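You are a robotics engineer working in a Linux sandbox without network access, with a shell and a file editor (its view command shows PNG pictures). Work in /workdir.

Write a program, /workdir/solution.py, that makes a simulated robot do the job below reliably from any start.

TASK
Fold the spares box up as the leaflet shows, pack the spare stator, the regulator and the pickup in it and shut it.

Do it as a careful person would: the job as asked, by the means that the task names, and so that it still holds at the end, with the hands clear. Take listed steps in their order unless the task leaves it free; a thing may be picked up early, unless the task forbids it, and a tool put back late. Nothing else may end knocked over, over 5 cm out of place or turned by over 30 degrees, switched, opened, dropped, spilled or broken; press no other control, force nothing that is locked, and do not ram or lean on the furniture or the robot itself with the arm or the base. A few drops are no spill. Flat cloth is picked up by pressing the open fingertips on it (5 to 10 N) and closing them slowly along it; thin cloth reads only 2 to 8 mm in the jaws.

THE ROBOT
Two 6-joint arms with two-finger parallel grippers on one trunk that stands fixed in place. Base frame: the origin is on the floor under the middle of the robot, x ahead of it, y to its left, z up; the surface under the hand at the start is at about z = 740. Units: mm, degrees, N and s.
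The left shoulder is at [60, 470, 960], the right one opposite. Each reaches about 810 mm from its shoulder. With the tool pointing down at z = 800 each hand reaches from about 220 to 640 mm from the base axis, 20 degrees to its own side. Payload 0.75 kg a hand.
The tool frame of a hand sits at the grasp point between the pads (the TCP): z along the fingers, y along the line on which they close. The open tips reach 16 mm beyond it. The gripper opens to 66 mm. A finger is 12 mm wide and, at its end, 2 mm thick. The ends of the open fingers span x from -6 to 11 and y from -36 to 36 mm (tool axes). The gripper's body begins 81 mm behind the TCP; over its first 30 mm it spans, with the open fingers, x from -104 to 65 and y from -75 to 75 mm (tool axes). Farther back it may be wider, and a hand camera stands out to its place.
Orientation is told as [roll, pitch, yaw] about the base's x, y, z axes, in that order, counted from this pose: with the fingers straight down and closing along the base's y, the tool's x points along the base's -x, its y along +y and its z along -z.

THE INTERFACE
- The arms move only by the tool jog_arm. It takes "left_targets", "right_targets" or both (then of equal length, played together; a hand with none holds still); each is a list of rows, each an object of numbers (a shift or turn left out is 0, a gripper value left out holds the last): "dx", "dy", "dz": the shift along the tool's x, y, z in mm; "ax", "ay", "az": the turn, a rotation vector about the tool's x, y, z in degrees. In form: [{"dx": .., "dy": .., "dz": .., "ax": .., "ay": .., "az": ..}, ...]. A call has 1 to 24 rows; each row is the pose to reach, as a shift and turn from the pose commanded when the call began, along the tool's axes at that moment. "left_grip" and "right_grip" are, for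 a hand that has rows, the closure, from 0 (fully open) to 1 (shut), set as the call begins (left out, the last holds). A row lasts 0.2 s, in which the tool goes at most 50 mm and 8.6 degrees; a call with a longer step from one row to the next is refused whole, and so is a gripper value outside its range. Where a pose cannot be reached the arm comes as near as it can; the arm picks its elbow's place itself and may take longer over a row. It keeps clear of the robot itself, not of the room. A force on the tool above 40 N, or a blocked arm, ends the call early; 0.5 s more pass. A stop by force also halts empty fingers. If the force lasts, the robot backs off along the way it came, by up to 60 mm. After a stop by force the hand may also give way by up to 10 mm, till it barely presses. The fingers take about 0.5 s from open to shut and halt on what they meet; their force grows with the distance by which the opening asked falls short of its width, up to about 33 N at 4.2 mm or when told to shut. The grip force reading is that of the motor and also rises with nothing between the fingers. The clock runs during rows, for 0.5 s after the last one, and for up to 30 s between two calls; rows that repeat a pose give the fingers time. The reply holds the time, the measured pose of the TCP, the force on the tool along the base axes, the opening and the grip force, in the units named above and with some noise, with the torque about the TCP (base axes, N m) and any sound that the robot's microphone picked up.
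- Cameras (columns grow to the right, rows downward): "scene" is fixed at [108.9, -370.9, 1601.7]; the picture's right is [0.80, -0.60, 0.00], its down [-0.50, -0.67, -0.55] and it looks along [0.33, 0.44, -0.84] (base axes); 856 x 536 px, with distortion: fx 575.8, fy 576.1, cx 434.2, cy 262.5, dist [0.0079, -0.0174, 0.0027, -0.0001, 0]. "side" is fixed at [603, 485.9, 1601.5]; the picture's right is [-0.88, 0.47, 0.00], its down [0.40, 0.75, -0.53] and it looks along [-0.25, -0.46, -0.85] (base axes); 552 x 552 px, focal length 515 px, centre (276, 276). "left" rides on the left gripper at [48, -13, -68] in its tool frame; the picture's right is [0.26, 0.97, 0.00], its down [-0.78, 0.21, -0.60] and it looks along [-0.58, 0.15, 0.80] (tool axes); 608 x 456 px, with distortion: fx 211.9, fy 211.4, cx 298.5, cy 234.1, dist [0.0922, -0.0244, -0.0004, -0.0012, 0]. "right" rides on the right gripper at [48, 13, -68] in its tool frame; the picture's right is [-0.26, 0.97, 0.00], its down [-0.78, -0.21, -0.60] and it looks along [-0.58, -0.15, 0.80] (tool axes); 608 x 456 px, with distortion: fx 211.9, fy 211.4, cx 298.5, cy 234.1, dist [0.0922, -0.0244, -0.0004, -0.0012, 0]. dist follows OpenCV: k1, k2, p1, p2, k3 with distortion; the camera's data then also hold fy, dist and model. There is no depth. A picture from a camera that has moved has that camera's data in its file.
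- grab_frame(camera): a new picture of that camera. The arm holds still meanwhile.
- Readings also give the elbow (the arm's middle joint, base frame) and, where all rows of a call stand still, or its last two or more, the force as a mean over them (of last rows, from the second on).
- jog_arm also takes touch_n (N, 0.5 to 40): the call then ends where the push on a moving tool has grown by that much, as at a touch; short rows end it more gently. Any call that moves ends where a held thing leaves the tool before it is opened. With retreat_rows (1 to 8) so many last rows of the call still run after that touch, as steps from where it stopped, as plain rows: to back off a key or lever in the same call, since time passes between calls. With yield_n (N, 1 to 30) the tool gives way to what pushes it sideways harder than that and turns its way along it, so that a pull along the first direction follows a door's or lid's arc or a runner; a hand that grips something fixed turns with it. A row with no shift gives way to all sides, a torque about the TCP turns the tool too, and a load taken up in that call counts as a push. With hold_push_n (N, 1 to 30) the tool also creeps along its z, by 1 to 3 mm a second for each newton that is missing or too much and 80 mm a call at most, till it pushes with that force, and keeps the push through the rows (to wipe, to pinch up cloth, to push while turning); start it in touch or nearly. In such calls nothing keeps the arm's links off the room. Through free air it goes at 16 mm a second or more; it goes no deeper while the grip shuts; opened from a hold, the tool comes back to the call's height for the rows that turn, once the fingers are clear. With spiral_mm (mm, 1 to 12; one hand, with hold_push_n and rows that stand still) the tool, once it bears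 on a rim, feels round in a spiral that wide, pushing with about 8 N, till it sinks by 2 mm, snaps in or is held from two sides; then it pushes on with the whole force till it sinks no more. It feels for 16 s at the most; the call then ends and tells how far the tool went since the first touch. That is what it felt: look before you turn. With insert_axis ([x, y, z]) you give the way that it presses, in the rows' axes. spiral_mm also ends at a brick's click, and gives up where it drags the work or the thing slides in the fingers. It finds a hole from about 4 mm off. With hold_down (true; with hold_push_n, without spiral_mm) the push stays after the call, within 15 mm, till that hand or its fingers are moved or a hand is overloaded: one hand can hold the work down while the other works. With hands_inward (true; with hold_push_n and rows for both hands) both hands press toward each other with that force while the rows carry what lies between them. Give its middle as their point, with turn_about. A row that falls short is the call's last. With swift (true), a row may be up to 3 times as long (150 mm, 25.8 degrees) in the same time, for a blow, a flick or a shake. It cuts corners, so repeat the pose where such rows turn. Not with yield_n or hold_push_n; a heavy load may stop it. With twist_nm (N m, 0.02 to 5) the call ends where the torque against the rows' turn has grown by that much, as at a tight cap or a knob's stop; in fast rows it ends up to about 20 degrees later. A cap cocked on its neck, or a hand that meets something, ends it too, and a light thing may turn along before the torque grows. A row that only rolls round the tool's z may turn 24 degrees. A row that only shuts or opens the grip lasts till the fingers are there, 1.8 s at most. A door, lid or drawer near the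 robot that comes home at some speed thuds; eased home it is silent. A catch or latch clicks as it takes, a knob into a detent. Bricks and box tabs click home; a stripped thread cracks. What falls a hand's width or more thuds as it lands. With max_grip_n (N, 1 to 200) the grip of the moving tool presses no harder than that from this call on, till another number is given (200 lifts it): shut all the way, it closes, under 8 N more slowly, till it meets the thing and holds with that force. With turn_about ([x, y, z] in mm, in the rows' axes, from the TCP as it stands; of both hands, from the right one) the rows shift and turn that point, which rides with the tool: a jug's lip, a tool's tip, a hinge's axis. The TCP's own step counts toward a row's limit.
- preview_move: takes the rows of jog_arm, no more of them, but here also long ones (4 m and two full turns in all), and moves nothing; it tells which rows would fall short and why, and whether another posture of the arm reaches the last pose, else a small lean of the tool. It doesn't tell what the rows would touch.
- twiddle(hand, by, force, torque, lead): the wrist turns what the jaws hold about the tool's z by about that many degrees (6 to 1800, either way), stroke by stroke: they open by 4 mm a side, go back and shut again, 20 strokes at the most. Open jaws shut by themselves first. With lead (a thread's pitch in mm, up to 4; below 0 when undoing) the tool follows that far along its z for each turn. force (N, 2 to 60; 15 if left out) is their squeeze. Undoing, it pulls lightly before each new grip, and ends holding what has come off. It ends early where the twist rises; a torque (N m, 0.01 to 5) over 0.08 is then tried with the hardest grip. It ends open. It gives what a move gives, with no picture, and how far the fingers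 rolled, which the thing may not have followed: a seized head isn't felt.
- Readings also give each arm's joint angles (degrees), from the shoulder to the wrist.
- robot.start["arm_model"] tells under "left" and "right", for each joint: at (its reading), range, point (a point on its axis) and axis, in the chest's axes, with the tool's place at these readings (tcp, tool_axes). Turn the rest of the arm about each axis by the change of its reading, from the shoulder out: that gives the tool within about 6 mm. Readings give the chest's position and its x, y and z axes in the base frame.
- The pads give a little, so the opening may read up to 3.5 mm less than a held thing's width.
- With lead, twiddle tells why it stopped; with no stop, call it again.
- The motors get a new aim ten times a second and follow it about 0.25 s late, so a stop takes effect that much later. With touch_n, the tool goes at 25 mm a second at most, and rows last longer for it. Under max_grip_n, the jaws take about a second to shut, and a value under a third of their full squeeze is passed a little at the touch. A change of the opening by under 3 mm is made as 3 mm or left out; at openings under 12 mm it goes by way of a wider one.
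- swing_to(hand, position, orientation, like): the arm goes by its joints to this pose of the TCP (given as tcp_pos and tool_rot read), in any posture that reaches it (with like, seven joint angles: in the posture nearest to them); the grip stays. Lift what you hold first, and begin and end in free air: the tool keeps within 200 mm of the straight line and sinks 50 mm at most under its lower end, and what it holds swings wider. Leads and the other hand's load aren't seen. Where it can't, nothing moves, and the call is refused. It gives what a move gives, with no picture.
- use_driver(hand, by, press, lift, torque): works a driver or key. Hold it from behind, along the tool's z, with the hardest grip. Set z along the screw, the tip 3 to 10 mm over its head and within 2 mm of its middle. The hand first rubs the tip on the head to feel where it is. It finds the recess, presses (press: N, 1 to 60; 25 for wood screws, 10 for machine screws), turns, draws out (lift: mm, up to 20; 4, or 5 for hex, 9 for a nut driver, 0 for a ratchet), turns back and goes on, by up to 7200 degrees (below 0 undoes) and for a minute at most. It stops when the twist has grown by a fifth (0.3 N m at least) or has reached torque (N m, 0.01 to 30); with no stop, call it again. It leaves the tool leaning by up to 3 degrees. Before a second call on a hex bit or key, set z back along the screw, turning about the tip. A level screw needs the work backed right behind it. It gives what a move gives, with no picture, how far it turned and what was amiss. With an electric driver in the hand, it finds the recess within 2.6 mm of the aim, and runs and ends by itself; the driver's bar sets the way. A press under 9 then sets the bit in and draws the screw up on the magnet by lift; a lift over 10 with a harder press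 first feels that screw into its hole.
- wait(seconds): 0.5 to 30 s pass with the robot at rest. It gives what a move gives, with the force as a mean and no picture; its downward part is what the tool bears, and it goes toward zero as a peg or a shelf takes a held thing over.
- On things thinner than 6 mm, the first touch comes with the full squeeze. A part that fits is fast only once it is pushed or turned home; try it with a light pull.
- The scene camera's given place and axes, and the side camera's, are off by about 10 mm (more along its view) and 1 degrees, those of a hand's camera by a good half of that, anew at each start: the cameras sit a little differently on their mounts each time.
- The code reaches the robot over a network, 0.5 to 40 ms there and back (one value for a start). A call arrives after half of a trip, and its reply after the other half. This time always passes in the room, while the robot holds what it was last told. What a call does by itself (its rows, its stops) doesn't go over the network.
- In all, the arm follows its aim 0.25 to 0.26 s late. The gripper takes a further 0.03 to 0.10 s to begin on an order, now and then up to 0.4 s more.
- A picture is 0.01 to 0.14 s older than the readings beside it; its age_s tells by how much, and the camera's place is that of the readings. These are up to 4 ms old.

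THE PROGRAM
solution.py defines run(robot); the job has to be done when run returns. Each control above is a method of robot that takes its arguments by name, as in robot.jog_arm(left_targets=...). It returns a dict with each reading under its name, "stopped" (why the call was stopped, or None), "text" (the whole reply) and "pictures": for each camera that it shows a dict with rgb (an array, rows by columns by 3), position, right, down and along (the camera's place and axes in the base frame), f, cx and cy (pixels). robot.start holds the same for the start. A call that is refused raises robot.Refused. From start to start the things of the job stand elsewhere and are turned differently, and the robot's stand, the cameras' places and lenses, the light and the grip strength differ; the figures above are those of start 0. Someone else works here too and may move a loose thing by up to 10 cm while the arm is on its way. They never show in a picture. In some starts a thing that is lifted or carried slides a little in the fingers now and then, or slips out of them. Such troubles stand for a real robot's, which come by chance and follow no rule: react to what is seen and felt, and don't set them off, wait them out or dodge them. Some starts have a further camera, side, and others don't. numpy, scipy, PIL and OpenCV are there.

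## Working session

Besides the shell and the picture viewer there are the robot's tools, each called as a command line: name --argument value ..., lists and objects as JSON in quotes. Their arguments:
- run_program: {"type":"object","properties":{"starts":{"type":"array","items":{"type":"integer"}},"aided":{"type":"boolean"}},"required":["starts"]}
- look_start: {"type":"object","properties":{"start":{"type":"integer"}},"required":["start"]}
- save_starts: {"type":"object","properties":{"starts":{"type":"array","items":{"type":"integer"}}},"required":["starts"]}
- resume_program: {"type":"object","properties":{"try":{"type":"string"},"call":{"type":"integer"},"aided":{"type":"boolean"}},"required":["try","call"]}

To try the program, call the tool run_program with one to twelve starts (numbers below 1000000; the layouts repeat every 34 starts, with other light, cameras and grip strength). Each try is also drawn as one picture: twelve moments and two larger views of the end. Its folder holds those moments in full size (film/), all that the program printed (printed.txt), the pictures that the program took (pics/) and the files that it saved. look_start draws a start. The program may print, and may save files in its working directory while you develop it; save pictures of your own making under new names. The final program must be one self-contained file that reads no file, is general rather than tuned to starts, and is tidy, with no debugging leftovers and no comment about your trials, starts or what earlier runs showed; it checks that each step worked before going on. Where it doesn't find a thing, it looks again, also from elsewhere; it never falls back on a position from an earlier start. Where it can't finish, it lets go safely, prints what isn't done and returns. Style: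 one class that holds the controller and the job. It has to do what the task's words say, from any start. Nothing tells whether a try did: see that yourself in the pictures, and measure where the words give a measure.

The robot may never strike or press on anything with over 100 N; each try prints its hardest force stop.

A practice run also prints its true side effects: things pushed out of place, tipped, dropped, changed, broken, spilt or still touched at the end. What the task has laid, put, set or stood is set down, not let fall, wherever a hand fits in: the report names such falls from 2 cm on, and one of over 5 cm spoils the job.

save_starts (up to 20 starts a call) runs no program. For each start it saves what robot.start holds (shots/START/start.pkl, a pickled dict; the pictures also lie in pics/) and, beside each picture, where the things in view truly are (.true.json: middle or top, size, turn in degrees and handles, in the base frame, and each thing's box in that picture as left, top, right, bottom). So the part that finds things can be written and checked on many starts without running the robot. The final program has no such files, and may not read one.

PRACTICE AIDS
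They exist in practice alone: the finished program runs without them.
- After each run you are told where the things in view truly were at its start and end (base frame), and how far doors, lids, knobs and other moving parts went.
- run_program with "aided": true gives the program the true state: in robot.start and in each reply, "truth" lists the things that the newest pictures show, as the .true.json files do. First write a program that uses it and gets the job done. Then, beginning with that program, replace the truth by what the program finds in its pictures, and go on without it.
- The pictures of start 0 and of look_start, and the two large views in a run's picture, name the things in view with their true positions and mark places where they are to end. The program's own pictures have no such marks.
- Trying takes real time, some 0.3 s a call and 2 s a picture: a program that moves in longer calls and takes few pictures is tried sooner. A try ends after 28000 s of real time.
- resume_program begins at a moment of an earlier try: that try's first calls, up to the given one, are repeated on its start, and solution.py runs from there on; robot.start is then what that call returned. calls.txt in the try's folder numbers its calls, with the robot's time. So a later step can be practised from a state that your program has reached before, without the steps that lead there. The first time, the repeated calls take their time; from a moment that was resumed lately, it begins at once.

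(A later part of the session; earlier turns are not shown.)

```bash
cd /workdir; ls; ls dev; wc -l dev/*.py; cat build.py; cat dev/a_head.py
```

```text
blank.png
build.py
calfit.pkl
dev
job.py
leaf.png
m.png
m2.png
mont.py
pics
pr.sh
runs
sheet.py
sheet0.png
sheet12.png
sheet24.png
shots
solution.py
start0
t1.py
t10.py
t11.py
t12.py
t13.py
t14.py
t15.py
t16.py
t17.py
t2.py
t3.py
t4.py
t5.py
t6.py
t7.py
t8.py
t9.py
util.py
a_head.py
b_motion.py
c_vision.py
d_fold.py
e1.py
e10.py
e11.py
e12.py
e13.py
e14.py
e15.py
e16.py
e2.py
e3.py
e4.py
e5.py
e6.py
e7.py
e8.py
e9.py
e_pack.py
exp_cal.py
x_dev.py
  141 dev/a_head.py
  197 dev/b_motion.py
  322 dev/c_vision.py
  257 dev/d_fold.py
   23 dev/e1.py
   16 dev/e10.py
   17 dev/e11.py
   13 dev/e12.py
   20 dev/e13.py
   20 dev/e14.py
   24 dev/e15.py
    5 dev/e16.py
   26 dev/e2.py
   18 dev/e3.py
   16 dev/e4.py
   20 dev/e5.py
   24 dev/e6.py
   19 dev/e7.py
   13 dev/e8.py
   20 dev/e9.py
   56 dev/e_pack.py
   29 dev/exp_cal.py
   98 dev/x_dev.py
 1394 total
import sys,glob
parts=sorted(glob.glob('/workdir/dev/[a-h]_*.py'))
src=''.join(open(p).read() for p in parts)
open('/workdir/job.py','w').write(src)
if len(sys.argv)>1:
    open('/workdir/solution.py','w').write(src+'\n'+open('/workdir/dev/x_dev.py').read()+'\n'+open(sys.argv[1]).read())
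"""Folds the spares box from its flat blank, packs the three spares and shuts it.

Units are mm, degrees and N. The box frame has its origin on the table under the middle of the
floor, u across the blank, v along it toward the lid, and z up.
"""
import cv2
import numpy as np
from scipy.ndimage import map_coordinates
from scipy.spatial.transform import Rotation


class SparesBoxJob:
    HANDS = ("left", "right")
    TABLE = 740.0
    CARD = 3.0
    TIP = 16.0
    DOWN = np.diag([-1.0, 1.0, -1.0])
    JOINTS = [0, 1, 3, 4, 5, 6]

    # Panels of the blank: parent, a point on the crease, the crease's axis, convex outline.
    PANELS = {
        "floor": (None, None, None, [(-96.5, -76.6), (96.5, -76.6), (96.5, 76.8), (-96.5, 76.8)]),
        "front": ("floor", (0, -76.6), (-1, 0), [(-96, -127.5), (96, -127.5), (96, -76.6), (-96, -76.6)]),
        "top": ("front", (0, -127.5), (-1, 0), [(-93, -134.4), (93, -134.4), (93, -127.5), (-93, -127.5)]),
        "inner": ("top", (0, -134.4), (-1, 0), [(-91, -183.2), (91, -183.2), (93, -134.4), (-93, -134.4)]),
        "back": ("floor", (0, 76.8), (1, 0), [(-96, 76.8), (96, 76.8), (96, 127.7), (-96, 127.7)]),
        "lid": ("back", (0, 127.7), (1, 0), [(-91.8, 127.7), (91.8, 127.7), (91.8, 271.1), (-91.8, 271.1)]),
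        "flap": ("lid", (0, 271.1), (1, 0), [(-87, 271.1), (87, 271.1), (76, 313.3), (-76, 313.3)]),
    }
    for s, mark in ((1, "+"), (-1, "-")):
        for name, parent, point, axis, outline in (
                ("side", "floor", (96.5, 0), (0, -s), [(96.5, -73.2), (147.7, -73.2), (147.7, 73.2), (96.5, 73.2)]),
                ("front ear", "side" + mark, (0, -73.2), (-1, 0),
                 [(99.5, -132), (136, -132), (145.6, -113), (145.6, -73.2), (99.5, -73.2)]),
                ("back ear", "side" + mark, (0, 73.2), (1, 0),
                 [(99.5, 73.2), (145.6, 73.2), (145.6, 113), (136, 132), (99.5, 132)]),
                ("wing", "lid", (91.8, 0), (0, -s),
                 [(91.8, 135), (103, 139), (114, 148), (125, 163), (135, 181), (135, 248.5), (91.8, 264.5)])):
            PANELS[name + mark] = (parent, (s * point[0], point[1]), axis, (np.array(outline) * (s, 1))[::s])
    del s, mark, name, parent, point, axis, outline
    CREASES = list(PANELS)[1:]

    class Unfinished(Exception):
        """A step that could not be done."""

    class Setback(Exception):
        """A try at a step that went wrong."""

    def __init__(self, robot):
        self.robot = robot
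        self.reading = dict(robot.start)
        self.arm = robot.start["arm_model"]
        self.links = {h: self.measure_links(h) for h in self.HANDS}
        self.mount = {h: self.camera_mount(h, robot.start["pictures"][h]) for h in self.HANDS}
        self.fixed_cameras = [c for c in robot.start["pictures"] if c not in self.HANDS]
        self.setup_model()
        self.setup_motion()

    # ------------------------------------------------------------------ geometry

    @staticmethod
    def turn(vector):
        """Rotation matrix of a rotation vector in degrees."""
        x, y, z = np.radians(np.asarray(vector, float))
        return cv2.Rodrigues(np.array([x, y, z]))[0]

    @staticmethod
    def turn_of(matrix):
        return Rotation.from_matrix(matrix).as_rotvec(degrees=True)

    @classmethod
    def tool(cls, yaw, tilt=0.0, toward=0.0):
        """Tool axes: fingers down, turned by yaw, then tilted so that they point toward an azimuth."""
        a = np.radians(toward)
        return cls.turn([tilt * np.sin(a), -tilt * np.cos(a), 0]) @ cls.turn([0, 0, yaw]) @ cls.DOWN

    def forward(self, hand, q):
        """TCP, tool axes, joint axes and joint places for the six joint angles q."""
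        model = self.arm[hand]
        rot, shift, axes, points = np.eye(3), np.array([0.0, 0.0, 960.0]), [], []
        for angle, j in zip(q, self.JOINTS):
            axis, point = np.array(model["axis"][j]), np.array(model["point"][j])
            axes.append(rot @ axis)
            points.append(rot @ point + shift)
            step = self.turn(axis / np.linalg.norm(axis) * (angle - model["at"][j]))
            shift = shift + rot @ (point - step @ point)
            rot = rot @ step
        return rot @ model["tcp"] + shift, rot @ np.array(model["tool_axes"]).T, np.array(axes), np.array(points)

    def jacobian(self, hand, q):
        p, R, axes, points = self.forward(hand, q)
        return p, R, np.vstack([np.radians(np.cross(axes, p - points).T), axes.T])

    def measure_links(self, hand):
        """The shoulder's place, the links' lengths and the arm's axes with all joints at zero."""
        tcp, axes, joint_axes, points = self.forward(hand, np.zeros(6))
        upper, fore = points[2] - points[1], points[4] - points[2]
        return {"shoulder": points[1], "upper": np.linalg.norm(upper), "fore": np.linalg.norm(fore),
                "hand": np.linalg.norm(tcp - points[4]), "axes": axes,
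                "signs": np.round(joint_axes[np.arange(6), [2, 1, 1, 2, 1, 2]]),
                "lean": np.degrees([np.arctan2(upper[0], upper[2]), np.arctan2(fore[0], fore[2])]),
                "limits": np.array(self.arm[hand]["range"])[self.JOINTS]}

    def inverse(self, hand, pose, near=None):
        """Joint angles for a pose, and the room in degrees that the tightest joint has left."""
        links = self.links[hand]
        wrist = pose[0] - links["hand"] * pose[1][:, 2] - links["shoulder"]
        a, b, span = links["upper"], links["fore"], np.linalg.norm(wrist)
        reach = min(span, a + b - 0.01)
        azimuth = np.degrees(np.arctan2(wrist[1], wrist[0]))
        upper = np.degrees(np.arccos(wrist[2] / span) - np.arccos((a * a + reach * reach - b * b) / (2 * a * reach)))
        bend = np.degrees(np.arccos((reach * reach - a * a - b * b) / (2 * a * b)))
        shoulder, pitch = upper - links["lean"][0], upper + bend - links["lean"][1]
        rest = (self.turn([0, 0, azimuth]) @ self.turn([0, pitch, 0])).T @ pose[1] @ links["axes"].T
        flex = np.degrees(np.arccos(np.clip(rest[2, 2], -1, 1)))
        roll, spin = np.degrees([np.arctan2(rest[1, 2], rest[0, 2]), np.arctan2(rest[2, 1], -rest[2, 0])])
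        options = [(np.array([azimuth, shoulder, pitch - shoulder, roll + flip, flex * (1 - flip / 90), spin + flip])
                    * links["signs"] + 180) % 360 - 180 for flip in (0, 180)]
        if near is None:
            q = min(options, key=lambda q: abs(q[3]) + 100 * (q[4] < 0))
        else:
            q = min((near + (q - near + 180) % 360 - 180 for q in options), key=lambda q: np.abs(q - near).sum())
        return q, min(np.min(q - links["limits"][:, 0]), np.min(links["limits"][:, 1] - q), (a + b - 8 - span) / 2)

    def joints(self, hand):
        return np.array(self.reading[hand + "_joint angles"])[self.JOINTS]

    def read_pose(self, hand):
        rot = Rotation.from_euler("xyz", self.reading[hand + "_tool_rot"], degrees=True).as_matrix()
        return np.array(self.reading[hand + "_tcp_pos"], float), rot @ self.DOWN

    def corrected(self, hand, pose, q, offsets):
        """The pose to which the joints' offsets carry a pose that is read at the angles q."""
        p0, R0 = self.forward(hand, q)[:2]
        p1, R1 = self.forward(hand, q + offsets)[:2]
        return pose[0] + p1 - p0, R1 @ R0.T @ pose[1]

    def pose(self, hand):
        """Where the TCP truly is."""
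        return self.corrected(hand, self.read_pose(hand), self.joints(hand), self.state[self.slot[hand]][:6])
```

```bash
cd /workdir; cat dev/b_motion.py
```

```text
    # ------------------------------------------------------------------ motion

    STIFFNESS = np.radians([60.0, 200.0, 190.0, 15.0, 60.0, 10.0])  # N m a degree

    def setup_motion(self):
        """Each joint trails its command by a sag, and by a play against the way that it last went."""
        self.command = {h: self.read_pose(h) for h in self.HANDS}
        self.aim = {h: self.joints(h) for h in self.HANDS}
        self.way = {h: np.zeros(6) for h in self.HANDS}
        self.push = {h: np.zeros(3) for h in self.HANDS}
        self.trail = {h: np.zeros((6, 2)) for h in self.HANDS}
        self.trail_cov = {h: np.tile(np.diag([0.3, 0.1]) ** 2, (6, 1, 1)) for h in self.HANDS}

    def between(self, a, b, share):
        return a[0] + share * (b[0] - a[0]), self.turn(share * self.turn_of(b[1] @ a[1].T)) @ a[1]

    def gap(self, a, b):
        """Shift and turn from pose a to pose b."""
        return np.r_[b[0] - a[0], self.turn_of(b[1] @ a[1].T)]

    def note(self, reply):
        self.reading.update(reply)
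        return reply

    def offsets(self, hand):
        return self.state[self.slot[hand][:6]]

    def aimed(self, hand):
        """The true pose at which the hand was last aimed."""
        return self.forward(hand, self.aim[hand] + self.offsets(hand))[:2]

    def lead(self, hand, q, way, push):
        """By how much the command has to lie ahead of the angles q to get there and push."""
        p, _, J = self.jacobian(hand, q)
        out = np.linalg.norm((p - self.links[hand]["shoulder"])[:2]) / 500
        sag = np.array([0, 0.25 - 0.6 * out ** 2, 0, 0, 0, 0]) + self.trail[hand][:, 0]
        play = np.array([0.35, 0.3 + 0.5 * out ** 2, 0.42, 0.1, 0.12, 0.3]) + self.trail[hand][:, 1]
        return sag + np.maximum(play, 0) * way + np.degrees(J[:3].T) @ push / 1000 / self.STIFFNESS

    def send(self, rows, **options):
        """Plays rows of poses, as the readings would show them."""
        targets = {}
        for hand, poses in rows.items():
            p0, R0 = self.command[hand]
            steps = [np.r_[R0.T @ (p - p0), self.turn_of(R0.T @ R)].tolist() for p, R in poses]
            targets[hand + "_targets"] = [dict(zip(("dx", "dy", "dz", "ax", "ay", "az"), s)) for s in steps]
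        reply = self.note(self.robot.jog_arm(**targets, **options))
        done = not reply["stopped"] and "short" not in reply["text"]
        if done:
            self.command.update({hand: poses[-1] for hand, poses in rows.items()})
            return
        for hand in self.HANDS:
            self.command[hand], self.aim[hand] = self.read_pose(hand), self.joints(hand)
            self.way[hand], self.push[hand] = np.zeros(6), np.zeros(3)
            self.trail_cov[hand][:, 0, 0] += 0.5
        raise self.Setback(reply["stopped"] or "a pose was out of reach")

    def drive(self, courses, push=None, free=False, rest=0, **options):
        """Leads the joints through rows of angles. With free, what they miss by is taken as friction."""
        rows = {}
        for hand, course in courses.items():
            force = np.asarray((push or {}).get(hand, np.zeros(3)), float)
            forces = force if force.ndim == 2 else [force] * len(course)
            rows[hand] = []
            for q, force in zip(course, forces):
                step = q - self.aim[hand]
                self.way[hand] = np.clip(self.way[hand] + step / 0.04, -1, 1)
                self.trail_cov[hand][:, 0, 0] += 0.001 * np.abs(step[:3]).sum()
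                self.aim[hand], self.push[hand] = q, force
                rows[hand].append(self.forward(hand, q + self.lead(hand, q, self.way[hand], force))[:2])
        rows = self.subdivide({h: self.command[h] for h in rows}, rows, 49, 8.4)
        rows = {hand: poses + poses[-1:] * rest for hand, poses in rows.items()}
        for first in range(0, len(next(iter(rows.values()))), 24):
            self.send({hand: poses[first:first + 24] for hand, poses in rows.items()}, **options)
        for hand in courses if free else ():
            for j, miss in enumerate(self.joint_miss(hand)):
                H, P = np.array([1, self.way[hand][j]]), self.trail_cov[hand][j] + np.diag([0.06, 0.02]) ** 2
                gain = P @ H / (H @ P @ H + 0.05 ** 2)
                self.trail[hand][j] = np.clip(self.trail[hand][j] + gain * miss, (-2, -0.4), (2, 0.4))
                self.trail_cov[hand][j] = P - np.outer(gain, H @ P)

    def joint_miss(self, hand):
        return self.aim[hand] - self.joints(hand)

    def subdivide(self, starts, paths, step, turn):
        """Cuts paths of equal length into rows of at most step mm and turn degrees."""
        rows = {hand: [] for hand in paths}
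        for k in range(len(next(iter(paths.values())))):
            ends = {h: (path[k - 1] if k else starts[h], path[k]) for h, path in paths.items()}
            gaps = [self.gap(*pair) for pair in ends.values()]
            count = max(max(np.linalg.norm(g[:3]) / step, np.linalg.norm(g[3:]) / turn, 0.1) for g in gaps)
            count = int(np.ceil(count))
            for hand, pair in ends.items():
                rows[hand] += [self.between(*pair, (i + 1) / count) for i in range(count)]
        return rows

    def solve(self, hand, pose, near=None):
        q, room = self.inverse(hand, pose, near)
        if room < 0:
            raise self.Setback(f"the {hand} arm can't reach {np.round(pose[0])}")
        return q

    def move(self, paths, step=8.0, **options):
        """Moves hands along straight lines through true poses, step mm a row."""
        courses = {}
        for hand, poses in self.subdivide({h: self.aimed(h) for h in paths}, paths, step, 5).items():
            q, courses[hand] = self.aim[hand] + self.offsets(hand), []
            for pose in poses:
                q = self.solve(hand, pose, q)
                courses[hand].append(q - self.offsets(hand))
        self.drive(courses, **options)

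    def travel(self, targets, **options):
        """Moves hands through free air by their joints, easing in at the end."""
        ends = {h: self.solve(h, pose) - self.offsets(h) for h, pose in targets.items()}
        count = int(max(np.max(np.abs(ends[h] - self.aim[h]) / (3, 3, 4, 7, 6, 7.5)) for h in ends)) + 1
        shares = np.r_[np.arange(1, count), count - 0.4, count - 0.1, count] / count
        courses = {h: [self.aim[h] + s * (q - self.aim[h]) for s in shares] for h, q in ends.items()}
        self.drive(courses, free=True, **options)

    def rise(self, hand, height):
        """Lifts a hand straight up till its fingertips are that far over the table."""
        p, R = self.pose(hand)
        lift = self.TABLE + height - p[2] - self.TIP * R[2, 2]
        if lift > 5:
            self.move({hand: [(p + (0, 0, 5), R), (p + (0, 0, lift), R)]}, step=25)

    def park(self, hand, R=None):
        """Takes a hand out of the other's way, and there turns it about to suit the tool axes R."""
        self.rise(hand, 90)
        spot = np.array([350.0, 300.0 if hand == "left" else -300.0, self.TABLE + 190])
        for axes in (self.aimed(hand)[1], R):
            if axes is not None:
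                self.travel({hand: (spot, self.tool(np.degrees(np.arctan2(-axes[0, 1], axes[1, 1]))))})

    def approach(self, hand, pose, height=90):
        """Brings a hand to a pose from straight above."""
        lift = max(0, self.TABLE + height - pose[0][2] - self.TIP * pose[1][2, 2])
        above = pose[0] + (0, 0, lift), pose[1]
        if np.linalg.norm(self.gap(self.aimed(hand), above)[3:]) > 100:
            self.park(hand, pose[1])
        self.rise(hand, height)
        self.travel({hand: above})
        if lift:
            self.move({hand: [pose]}, step=20, free=True)

    def miss(self, hand):
        """From where the fingertips are to where they were aimed."""
        (p0, R0), (p1, R1) = self.pose(hand), self.aimed(hand)
        return p1 - p0 + self.TIP * (R1[:, 2] - R0[:, 2])

    def effort(self, hand):
        """The force with which the hand pushes, from how far its joints are held off their aim."""
        give = np.degrees(self.jacobian(hand, self.aim[hand])[2][:3].T) / 1000 / self.STIFFNESS[:, None]
        return self.push[hand] + np.linalg.lstsq(give, self.joint_miss(hand), rcond=None)[0]

    def settle(self, *hands, within=1.0):
        """Corrects the command until hands in free air are where they were aimed."""
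        for _ in range(4):
            hands = [h for h in hands if np.linalg.norm(self.miss(h)) > within]
            if not hands:
                return True
            for hand in hands:
                miss = self.joint_miss(hand)
                self.way[hand] = np.where(np.abs(miss) > (0.07, 0.07, 0.1, 0.3, 0.2, 0.6), np.sign(miss), self.way[hand])
            self.drive({h: [self.aim[h]] for h in hands}, free=True)
        return False

    def synchronise(self, hand):
        """Tells the arm its pose in absolute terms, so that its command is exactly known."""
        p, R = self.read_pose(hand)
        orientation = Rotation.from_matrix(R @ self.DOWN).as_euler("xyz", degrees=True)
        self.note(self.robot.swing_to(hand=hand, position=p.tolist(), orientation=orientation.tolist(),
                                      like=list(self.reading[hand + "_joint angles"])))
        self.command[hand], self.aim[hand] = (p, R), self.joints(hand)

    def grip(self, hand, width, **options):
        closure = {hand + "_grip": float(np.clip(1 - width / 66.0, 0, 1))}
        self.send({hand: [self.command[hand]]}, **closure, **options)

    def level_frame(self):
        return self.box_frame()[0], self.turn([0, 0, self.state[self.slot["box"][5]]])

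    def at(self, point, R, side=0.0):
        """The TCP pose that puts the fingertip at y = side on a point, both given in the box frame."""
        origin, axes = self.level_frame()
        return origin + axes @ (np.asarray(point, float) - R @ (3, side, self.TIP)), axes @ R

    def tip(self, hand, side=0.0):
        """Where the fingertip at y = side is in the box frame."""
        (p, R), (origin, axes) = self.pose(hand), self.level_frame()
        return axes.T @ (p + R @ (3, side, self.TIP) - origin)

    def force(self, vector):
        """A force given in the box frame, along the base's axes."""
        return np.asarray(vector, float) @ self.level_frame()[1].T
```

```bash
cd /workdir; cat dev/c_vision.py
```

```text
    # ------------------------------------------------------------------ model and pictures

    def setup_model(self):
        """The estimated state: each arm's and camera's errors, the box's pose and its creases."""
        spreads = {h: [1.2, 1.2, 1.2, 2.5, 2.5, 2.5, 6, 6, 6, 0.5, 0.5, 0.5] for h in self.HANDS}
        spreads.update({c: [12, 12, 12, 0.9, 0.9, 0.9] for c in self.fixed_cameras})
        spreads["box"] = [30, 30, 0.05, 0.02, 0.02, 8]
        spreads["creases"] = [0.05] * len(self.CREASES)
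        ends = np.cumsum([len(s) for s in spreads.values()])
        self.slot = {k: np.arange(e - len(s), e) for (k, s), e in zip(spreads.items(), ends)}
        self.slot.update(zip(self.CREASES, self.slot["creases"]))
        self.state = np.zeros(ends[-1])
        self.cov = np.diag(np.concatenate(list(spreads.values())) ** 2)
        self.state[self.slot["box"][2]] = self.TABLE
        self.faces, marks = {}, []
        for index, (name, panel) in enumerate(self.PANELS.items()):
            corners = np.array(panel[3], float)
            faces = [(0, 0, 1, self.CARD), (0, 0, -1, 0)]
            for a, b in zip(corners, np.roll(corners, -1, 0)):
                length = np.linalg.norm(b - a)
                t = (b - a) / length
                faces.append((t[1], -t[0], 0, t[1] * a[0] - t[0] * a[1]))
                if length > 9:
                    for s in np.linspace(3, length - 3, max(2, int(length / 5))):
                        marks += [(index, *(a + t * s), z, *t, 0) for z in (0, self.CARD)]
            self.faces[name] = np.array(faces, float)
        self.marks = np.array(marks)

    def box_frame(self, state=None):
        box = (self.state if state is None else state)[self.slot["box"]]
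        return box[:3].copy(), self.turn([0, 0, box[5]]) @ self.turn([box[3], box[4], 0])

    def panel_frames(self, state=None):
        """For each panel the shift and turn from the flat blank's coordinates to the base frame."""
        state = self.state if state is None else state
        frames = {"floor": self.box_frame(state)}
        for name in self.CREASES:
            parent, point, axis, _ = self.PANELS[name]
            p, R = frames[parent]
            fold = self.turn(np.r_[axis, 0] * state[self.slot[name]])
            point = np.r_[point, self.CARD / 2]
            frames[name] = p + R @ (point - fold @ point), R @ fold
        return frames

    def place_marks(self, marks, state):
        frames = list(self.panel_frames(state).values())
        index = marks[:, 0].astype(int)
        p, R = np.array([f[0] for f in frames])[index], np.array([f[1] for f in frames])[index]
        return p + np.einsum("nij,nj->ni", R, marks[:, 1:4]), np.einsum("nij,nj->ni", R, marks[:, 4:7])

    def camera_mount(self, hand, picture):
        R = self.read_pose(hand)[1]
        axes = np.array([picture["right"], picture["down"], picture["along"]]).T
        return np.array([47.5, -12.7 if hand == "left" else 12.7, -68.0]), R.T @ axes

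    def prepare(self, camera, picture):
        """Adds to a picture the arm's posture and the channels in which the card stands out."""
        view = dict(picture, camera=camera)
        view["axes"] = np.array([picture["right"], picture["down"], picture["along"]], float).T
        if camera in self.HANDS:
            view["q"] = self.joints(camera)
        rgb = cv2.GaussianBlur(picture["rgb"].astype(np.float32), (0, 0), 0.7)
        light, spread = rgb.mean(2), np.ptp(rgb, axis=2) / (rgb.mean(2) + 1)
        pale = (spread < 0.25) & (light < 250)
        white = np.median(rgb[pale & (light >= np.percentile(light[pale], 80))], axis=0)
        view["colour"] = rgb = rgb / np.maximum(white, 0.8 * np.percentile(light, 98) * white / white.mean())
        view["light"] = rgb.mean(2)
        view["warm"] = warm = (rgb[..., 0] - rgb[..., 2]) / (rgb.sum(2) + 0.12)
        view["kind"] = np.select([(warm > 0.08) & (view["light"] > 0.1), warm < -0.1,
                                  (np.abs(warm) < 0.06) & (view["light"] > 0.42)], [1, -1, 0], 2).astype(np.int8)
        return view

    def grab(self, camera):
        return self.prepare(camera, self.robot.grab_frame(camera=camera)["pictures"][camera])

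    def camera_pose(self, view, state=None, jitter=np.zeros(6)):
        """Where the camera of a view truly was."""
        errors = (self.state if state is None else state)[self.slot[view["camera"]]]
        if view["camera"] not in self.HANDS:
            return view["position"] + errors[:3], self.turn(errors[3:]) @ view["axes"]
        shift, axes = self.mount[view["camera"]]
        R = view["axes"] @ axes.T
        p, R = self.corrected(view["camera"], (view["position"] - R @ shift, R), view["q"], errors[:6])
        R = self.turn(jitter[3:]) @ R
        return p + jitter[:3] + R @ (shift + errors[6:9]), R @ self.turn(errors[9:]) @ axes

    @staticmethod
    def project(view, eye, points):
        c = (points - eye[0]) @ eye[1]
        depth = np.maximum(c[..., 2], 1e-3)
        x, y = c[..., 0] / depth, c[..., 1] / depth
        k1, k2, p1, p2, k3 = view.get("dist", np.zeros(5))
        r = np.minimum(x * x + y * y, 3.5)
        g = 1 + r * (k1 + r * (k2 + r * k3))
        return np.stack([view["f"] * (x * g + 2 * p1 * x * y + p2 * (r + 2 * x * x)) + view["cx"] - 0.5,
                         view.get("fy", view["f"]) * (y * g + p1 * (r + 2 * y * y) + 2 * p2 * x * y)
                         + view["cy"] - 0.5], -1)

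    @staticmethod
    def rays(view, eye, pixels):
        K = np.array([[view["f"], 0, view["cx"] - 0.5], [0, view.get("fy", view["f"]), view["cy"] - 0.5], [0, 0, 1]])
        flat = cv2.undistortPoints(np.asarray(pixels, float).reshape(-1, 1, 2), K,
                                   np.asarray(view.get("dist", np.zeros(5)), float))[:, 0]
        return np.c_[flat, np.ones(len(flat))] @ eye[1].T

    @staticmethod
    def sample(image, pixels, outside=0.0):
        return map_coordinates(image, [pixels[..., 1], pixels[..., 0]], order=1, cval=outside)

    def cast(self, frames, origin, rays):
        """What each ray meets first: 1 for plain card, -1 for its blue outside, 0 for nothing; and how far off."""
        label, nearest = np.zeros(len(rays)), np.full(len(rays), np.inf)
        for name, (p, R) in frames.items():
            faces = self.faces[name]
            normals = faces[:, :3] @ R.T
            slope = rays @ normals.T + 1e-12
            t = (faces[:, 3] - normals @ (origin - p)) / slope
            entry = np.where(slope < 0, t, -np.inf)
            near = entry.max(1)
            hit = (near < np.where(slope > 0, t, np.inf).min(1)) & (near > 0) & (near < nearest)
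            nearest[hit] = near[hit]
            label[hit] = np.where(entry[hit].argmax(1) == 1, -1, 1)
        return label, nearest

    def find_edges(self, view, state, jitter, reach):
        """Matches the model's visible colour edges to the picture, searching up to reach mm to both sides."""
        eye = self.camera_pose(view, state, jitter)
        points, tangents = self.place_marks(self.marks, state)
        pixel = self.project(view, eye, points)
        depth = (points - eye[0]) @ eye[1][:, 2]
        along = self.project(view, eye, points + tangents) - pixel
        size = np.linalg.norm(along, axis=1) + 1e-9
        keep = (depth > 25) & np.all((pixel > 4) & (pixel < np.array(view["warm"].shape[::-1]) - 5), 1)
        keep &= size * depth / view["f"] > 0.15
        index = np.flatnonzero(keep)
        pixel, depth = pixel[index], depth[index]
        normal = along[index, ::-1] * (1, -1) / size[index, None]
        if not len(index):
            return index, pixel, normal, depth, 0
        probes = pixel[:, None] + normal[:, None] * np.array([-3, -0.3, 0.3, 3])[:, None]
        label, far = self.cast(self.panel_frames(state), eye[0], self.rays(view, eye, probes))
        label, far = label.reshape(-1, 4), far.reshape(-1, 4)
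        keep = (label[:, 0] == label[:, 1]) & (label[:, 2] == label[:, 3]) & (label[:, 1] != label[:, 2])
        keep &= far[:, 1:3].min(1) > depth - 4
        index, pixel, normal, depth, label = index[keep], pixel[keep], normal[keep], depth[keep], label[keep]
        if not len(index):
            return index, pixel, normal, depth, 0
        limit = np.clip(reach * view["f"] / depth, 2.5, 45)[:, None]
        steps = np.arange(-np.ceil(limit.max()) - 3, np.ceil(limit.max()) + 3.1, 0.5)
        line = pixel[:, None] + normal[:, None] * steps[:, None]
        warm, light = self.sample(view["warm"], line), self.sample(view["light"], line)
        plausible = {1: (warm > 0.07) & (light > 0.1), 0: (np.abs(warm) < 0.08) & (light > 0.42), -1: warm < -0.09}
        before, after = (sum((label[:, k] == key)[:, None] & mask for key, mask in plausible.items()) for k in (1, 2))
        rise = (warm[:, 8:-4] + warm[:, 10:-2] - warm[:, 2:-10] - warm[:, 4:-8]) / 2
        steps = steps[6:-6]
        score = rise * np.sign(label[:, 2] - label[:, 1])[:, None]
        gated = score * before[:, :-12] * after[:, 12:] * (np.abs(steps) <= limit) * (1 - 0.4 * np.abs(steps) / limit)
        best = gated.argmax(1)
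        peak = score[np.arange(len(best)), best][:, None]
        weight = np.clip(score - 0.6 * peak, 0, None) * (np.abs(np.arange(len(steps)) - best[:, None]) < 6)
        shift = (weight * steps).sum(1) / (weight.sum(1) + 1e-9)
        found = gated.max(1) > 0.025
        open_to_view = (light[:, len(light[0]) // 2 - 6] > 0.25) | (light[:, len(light[0]) // 2 + 6] > 0.25) | found
        return (index[found], (pixel + normal * shift[:, None])[found], normal[found], depth[found],
                int(open_to_view.sum()))

    def fit(self, views, reaches=(12, 8, 5, 3, 2, 1.5), guess=None):
        """Refines the state on the views. Returns it with its covariance and the edges that agree."""
        n = len(self.state)
        jitters = np.tile([0.7, 0.7, 0.7, 0.25, 0.25, 0.25], len(views))
        prior = np.zeros((n + len(jitters),) * 2)
        prior[:n, :n] = np.linalg.inv(self.cov)
        prior[n:, n:] = np.diag(jitters ** -2.0)
        mean = np.r_[self.state, 0 * jitters]
        x = np.r_[self.state if guess is None else guess, 0 * jitters]
        for reach in reaches:
            terms = []
            for k, view in enumerate(views):
                own = np.arange(n + 6 * k, n + 6 * k + 6)
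                index, target, normal, depth, seen = self.find_edges(view, x[:n], x[own], reach)
                terms.append((view, own, self.marks[index], target, normal, depth, seen))
            agree = np.zeros(len(self.PANELS))
            for repeat in range(2):
                info, pull = prior.copy(), prior @ (mean - x)
                for view, own, marks, target, normal, depth, _ in terms:
                    if len(marks) < 6:
                        continue
                    eye, points = self.camera_pose(view, x[:n], x[own]), self.place_marks(marks, x[:n])[0]
                    miss = np.sum((self.project(view, eye, points) - target) * normal, 1)
                    J = np.zeros((len(miss), len(x)))
                    for j in np.r_[self.slot[view["camera"]], own, self.slot["box"], self.slot["creases"]]:
                        y = x.copy()
                        y[j] += 0.05
                        if self.slot["box"][0] <= j < n:
                            moved = self.project(view, eye, self.place_marks(marks, y[:n])[0])
                        else:
                            moved = self.project(view, self.camera_pose(view, y[:n], y[own]), points)
                        J[:, j] = (np.sum((moved - target) * normal, 1) - miss) / 0.05
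                    pixels_per_mm = view["f"] / depth
                    scale = np.maximum(0.7, 0.3 * reach * pixels_per_mm)
                    weight = 1 / (1 + (miss / scale) ** 2) ** 2 / (1.0 + pixels_per_mm ** 2)
                    info += J.T @ (J * weight[:, None])
                    pull -= J.T @ (weight * miss)
                    if repeat:
                        np.add.at(agree, marks[np.abs(miss) < np.maximum(1, pixels_per_mm), 0].astype(int), 1)
                x = x + np.linalg.solve(info, pull)
        return {"state": x[:n], "cov": np.linalg.inv(info)[:n, :n], "agree": dict(zip(self.PANELS, agree)),
                "count": agree.sum(), "share": agree.sum() / max(1, sum(t[-1] for t in terms))}

    def scan(self, views, states):
        """For each of some states, the area in square centimetres over which the views show its colours."""
        poses = [self.panel_frames(state) for state in states]
        moving = [n for n in self.PANELS if any(not np.allclose(f[n][1], poses[0][n][1])
                                                or not np.allclose(f[n][0], poses[0][n][0]) for f in poses)]
        corners = np.array([f[n][0] + f[n][1] @ (*c, 1.5) for f in poses for n in moving for c in self.PANELS[n][3]])
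        scores = np.zeros(len(states))
        for view in views:
            eye = self.camera_pose(view)
            ahead = corners[(corners - eye[0]) @ eye[1][:, 2] > 20]
            if len(ahead) < 3:
                continue
            pixels, size = self.project(view, eye, ahead), np.array(view["kind"].shape[::-1]) - 1
            low, high = np.clip(pixels.min(0), 0, size).astype(int), np.clip(pixels.max(0), 0, size).astype(int)
            step = int(np.sqrt(np.prod(high - low) / 2500)) + 1
            grid = np.mgrid[low[0]:high[0]:step, low[1]:high[1]:step].reshape(2, -1).T
            kind = view["kind"][grid[:, 1], grid[:, 0]]
            grid, kind = grid[kind != 2], kind[kind != 2]
            if len(grid) < 20:
                continue
            rays = self.rays(view, eye, grid)
            behind, limit = self.cast({n: f for n, f in poses[0].items() if n not in moving}, eye[0], rays)
            area = (step * np.median((ahead - eye[0]) @ eye[1][:, 2]) / view["f"] / 10) ** 2
            for k, frames in enumerate(poses):
                label, far = self.cast({n: frames[n] for n in moving}, eye[0], rays)
                scores[k] += area * np.sum(np.where(far < limit, label, behind) == kind)
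        return scores

    def varied(self, slots, values):
        """Copies of the state with other values in some slots."""
        states = np.tile(self.state, (len(values), 1))
        states[:, np.atleast_1d(slots)] = np.reshape(values, (len(values), -1))
        return states

    def accept(self, result):
        self.state, self.cov = result["state"], result["cov"]

    def loosen(self, slots, spreads):
        """Forgets what was known about some of the state, down to the given spreads."""
        slots = np.atleast_1d(slots)
        self.cov[slots, :] = self.cov[:, slots] = 0
        self.cov[slots, slots] = np.square(spreads)

    def table_map(self, view, xs, ys, height=0.0):
        """Pixels of a grid of points over the table."""
        points = np.stack(np.broadcast_arrays(xs[None], ys[:, None], self.TABLE + height), -1)
        return self.project(view, self.camera_pose(view), points)

    def search_blank(self, views):
        """Finds the flat blank anywhere on the table by its outline."""
        xs, ys = np.arange(-200, 1000, 5.0), np.arange(-750, 900, 5.0)
        votes = np.zeros((len(ys), len(xs)), np.float32)
        for view in views:
            pixels = self.table_map(view, xs, ys)
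            warm, light = self.sample(view["warm"], pixels), self.sample(view["light"], pixels)
            votes += 1.0 * ((warm > 0.1) & (light > 0.2)) - 1.0 * ((warm < 0.06) & (light > 0.5))
        best = (-np.inf,)
        for yaw in np.arange(-180, 180, 3.0):
            shape = np.zeros((151, 151), np.uint8)
            for panel in self.PANELS.values():
                corners = np.array(panel[3]) @ self.turn([0, 0, yaw])[:2, :2].T / 5 + 75
                cv2.fillConvexPoly(shape, np.round(corners * 16).astype(np.int32), 1, shift=4)
            template = 2.0 * shape - cv2.dilate(shape, np.ones((11, 11), np.uint8))
            _, score, _, (i, j) = cv2.minMaxLoc(cv2.matchTemplate(votes, template.astype(np.float32), cv2.TM_CCORR))
            best = max(best, (score, xs[i + 75], ys[j + 75], yaw))
        self.state[self.slot["box"][[0, 1, 5]]] = best[1:]
        self.loosen(self.slot["box"][[0, 1, 5]], [30, 30, 8])

    def fingertip_pixels(self, view):
        """The corners of the two open fingertips nearest to the camera, in its picture."""
        hand = view["camera"]
        dark = cv2.morphologyEx((view["light"] < 0.3).astype(np.uint8), cv2.MORPH_OPEN, np.ones((2, 2), np.uint8))
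        labels = cv2.connectedComponents(dark)[1]
        found = []
        for side in (-1, 1):
            tip, behind = self.project(view, self.mount[hand], np.array([[6, 33 * side, 16.0], [6, 46 * side, -12]]))
            x, y = behind.astype(int)
            patch = labels[y - 10:y + 25, x - 15:x + 15]
            if not patch.any():
                return None
            pixels = np.argwhere(labels == np.bincount(patch[patch > 0]).argmax())[:, ::-1]
            pixels = pixels[np.linalg.norm(pixels - tip, axis=1) < 70]
            if len(pixels) < 100:
                return None
            outward = (tip - behind) / np.linalg.norm(tip - behind) + (0, -0.9)
            found.append(pixels[np.argsort(pixels @ outward)[-2:]].mean(0))
        return np.array(found)

    def calibrate_mount(self, view):
        """Sets the camera's place on the hand from the open fingertips that it shows."""
        hand, pixels = view["camera"], self.fingertip_pixels(view)
        if pixels is None:
            return False
        half = self.reading[hand + "_width"] / 2 + 1
        tips = np.array([[7.5, -half, self.TIP], [7.5, half, self.TIP]])
        slots, (shift, axes) = self.slot[hand][6:], self.mount[hand]

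        def predict(errors):
            return self.project(view, (shift + errors[:3], self.turn(errors[3:]) @ axes), tips).ravel()

        state = self.state
        for _ in range(4):
            J = np.zeros((4, len(state)))
            J[:, slots] = np.array([predict(state[slots] + d) - predict(state[slots]) for d in np.eye(6) * 0.1]).T * 10
            miss = pixels.ravel() - predict(state[slots]) + J @ (state - self.state)
            spread = J @ self.cov @ J.T + np.eye(4)
            gain = self.cov @ J.T @ np.linalg.inv(spread)
            state = self.state + gain @ miss
        if miss @ np.linalg.solve(spread, miss) > 30:
            return False
        self.state, self.cov = state, self.cov - gain @ J @ self.cov
        return True
```

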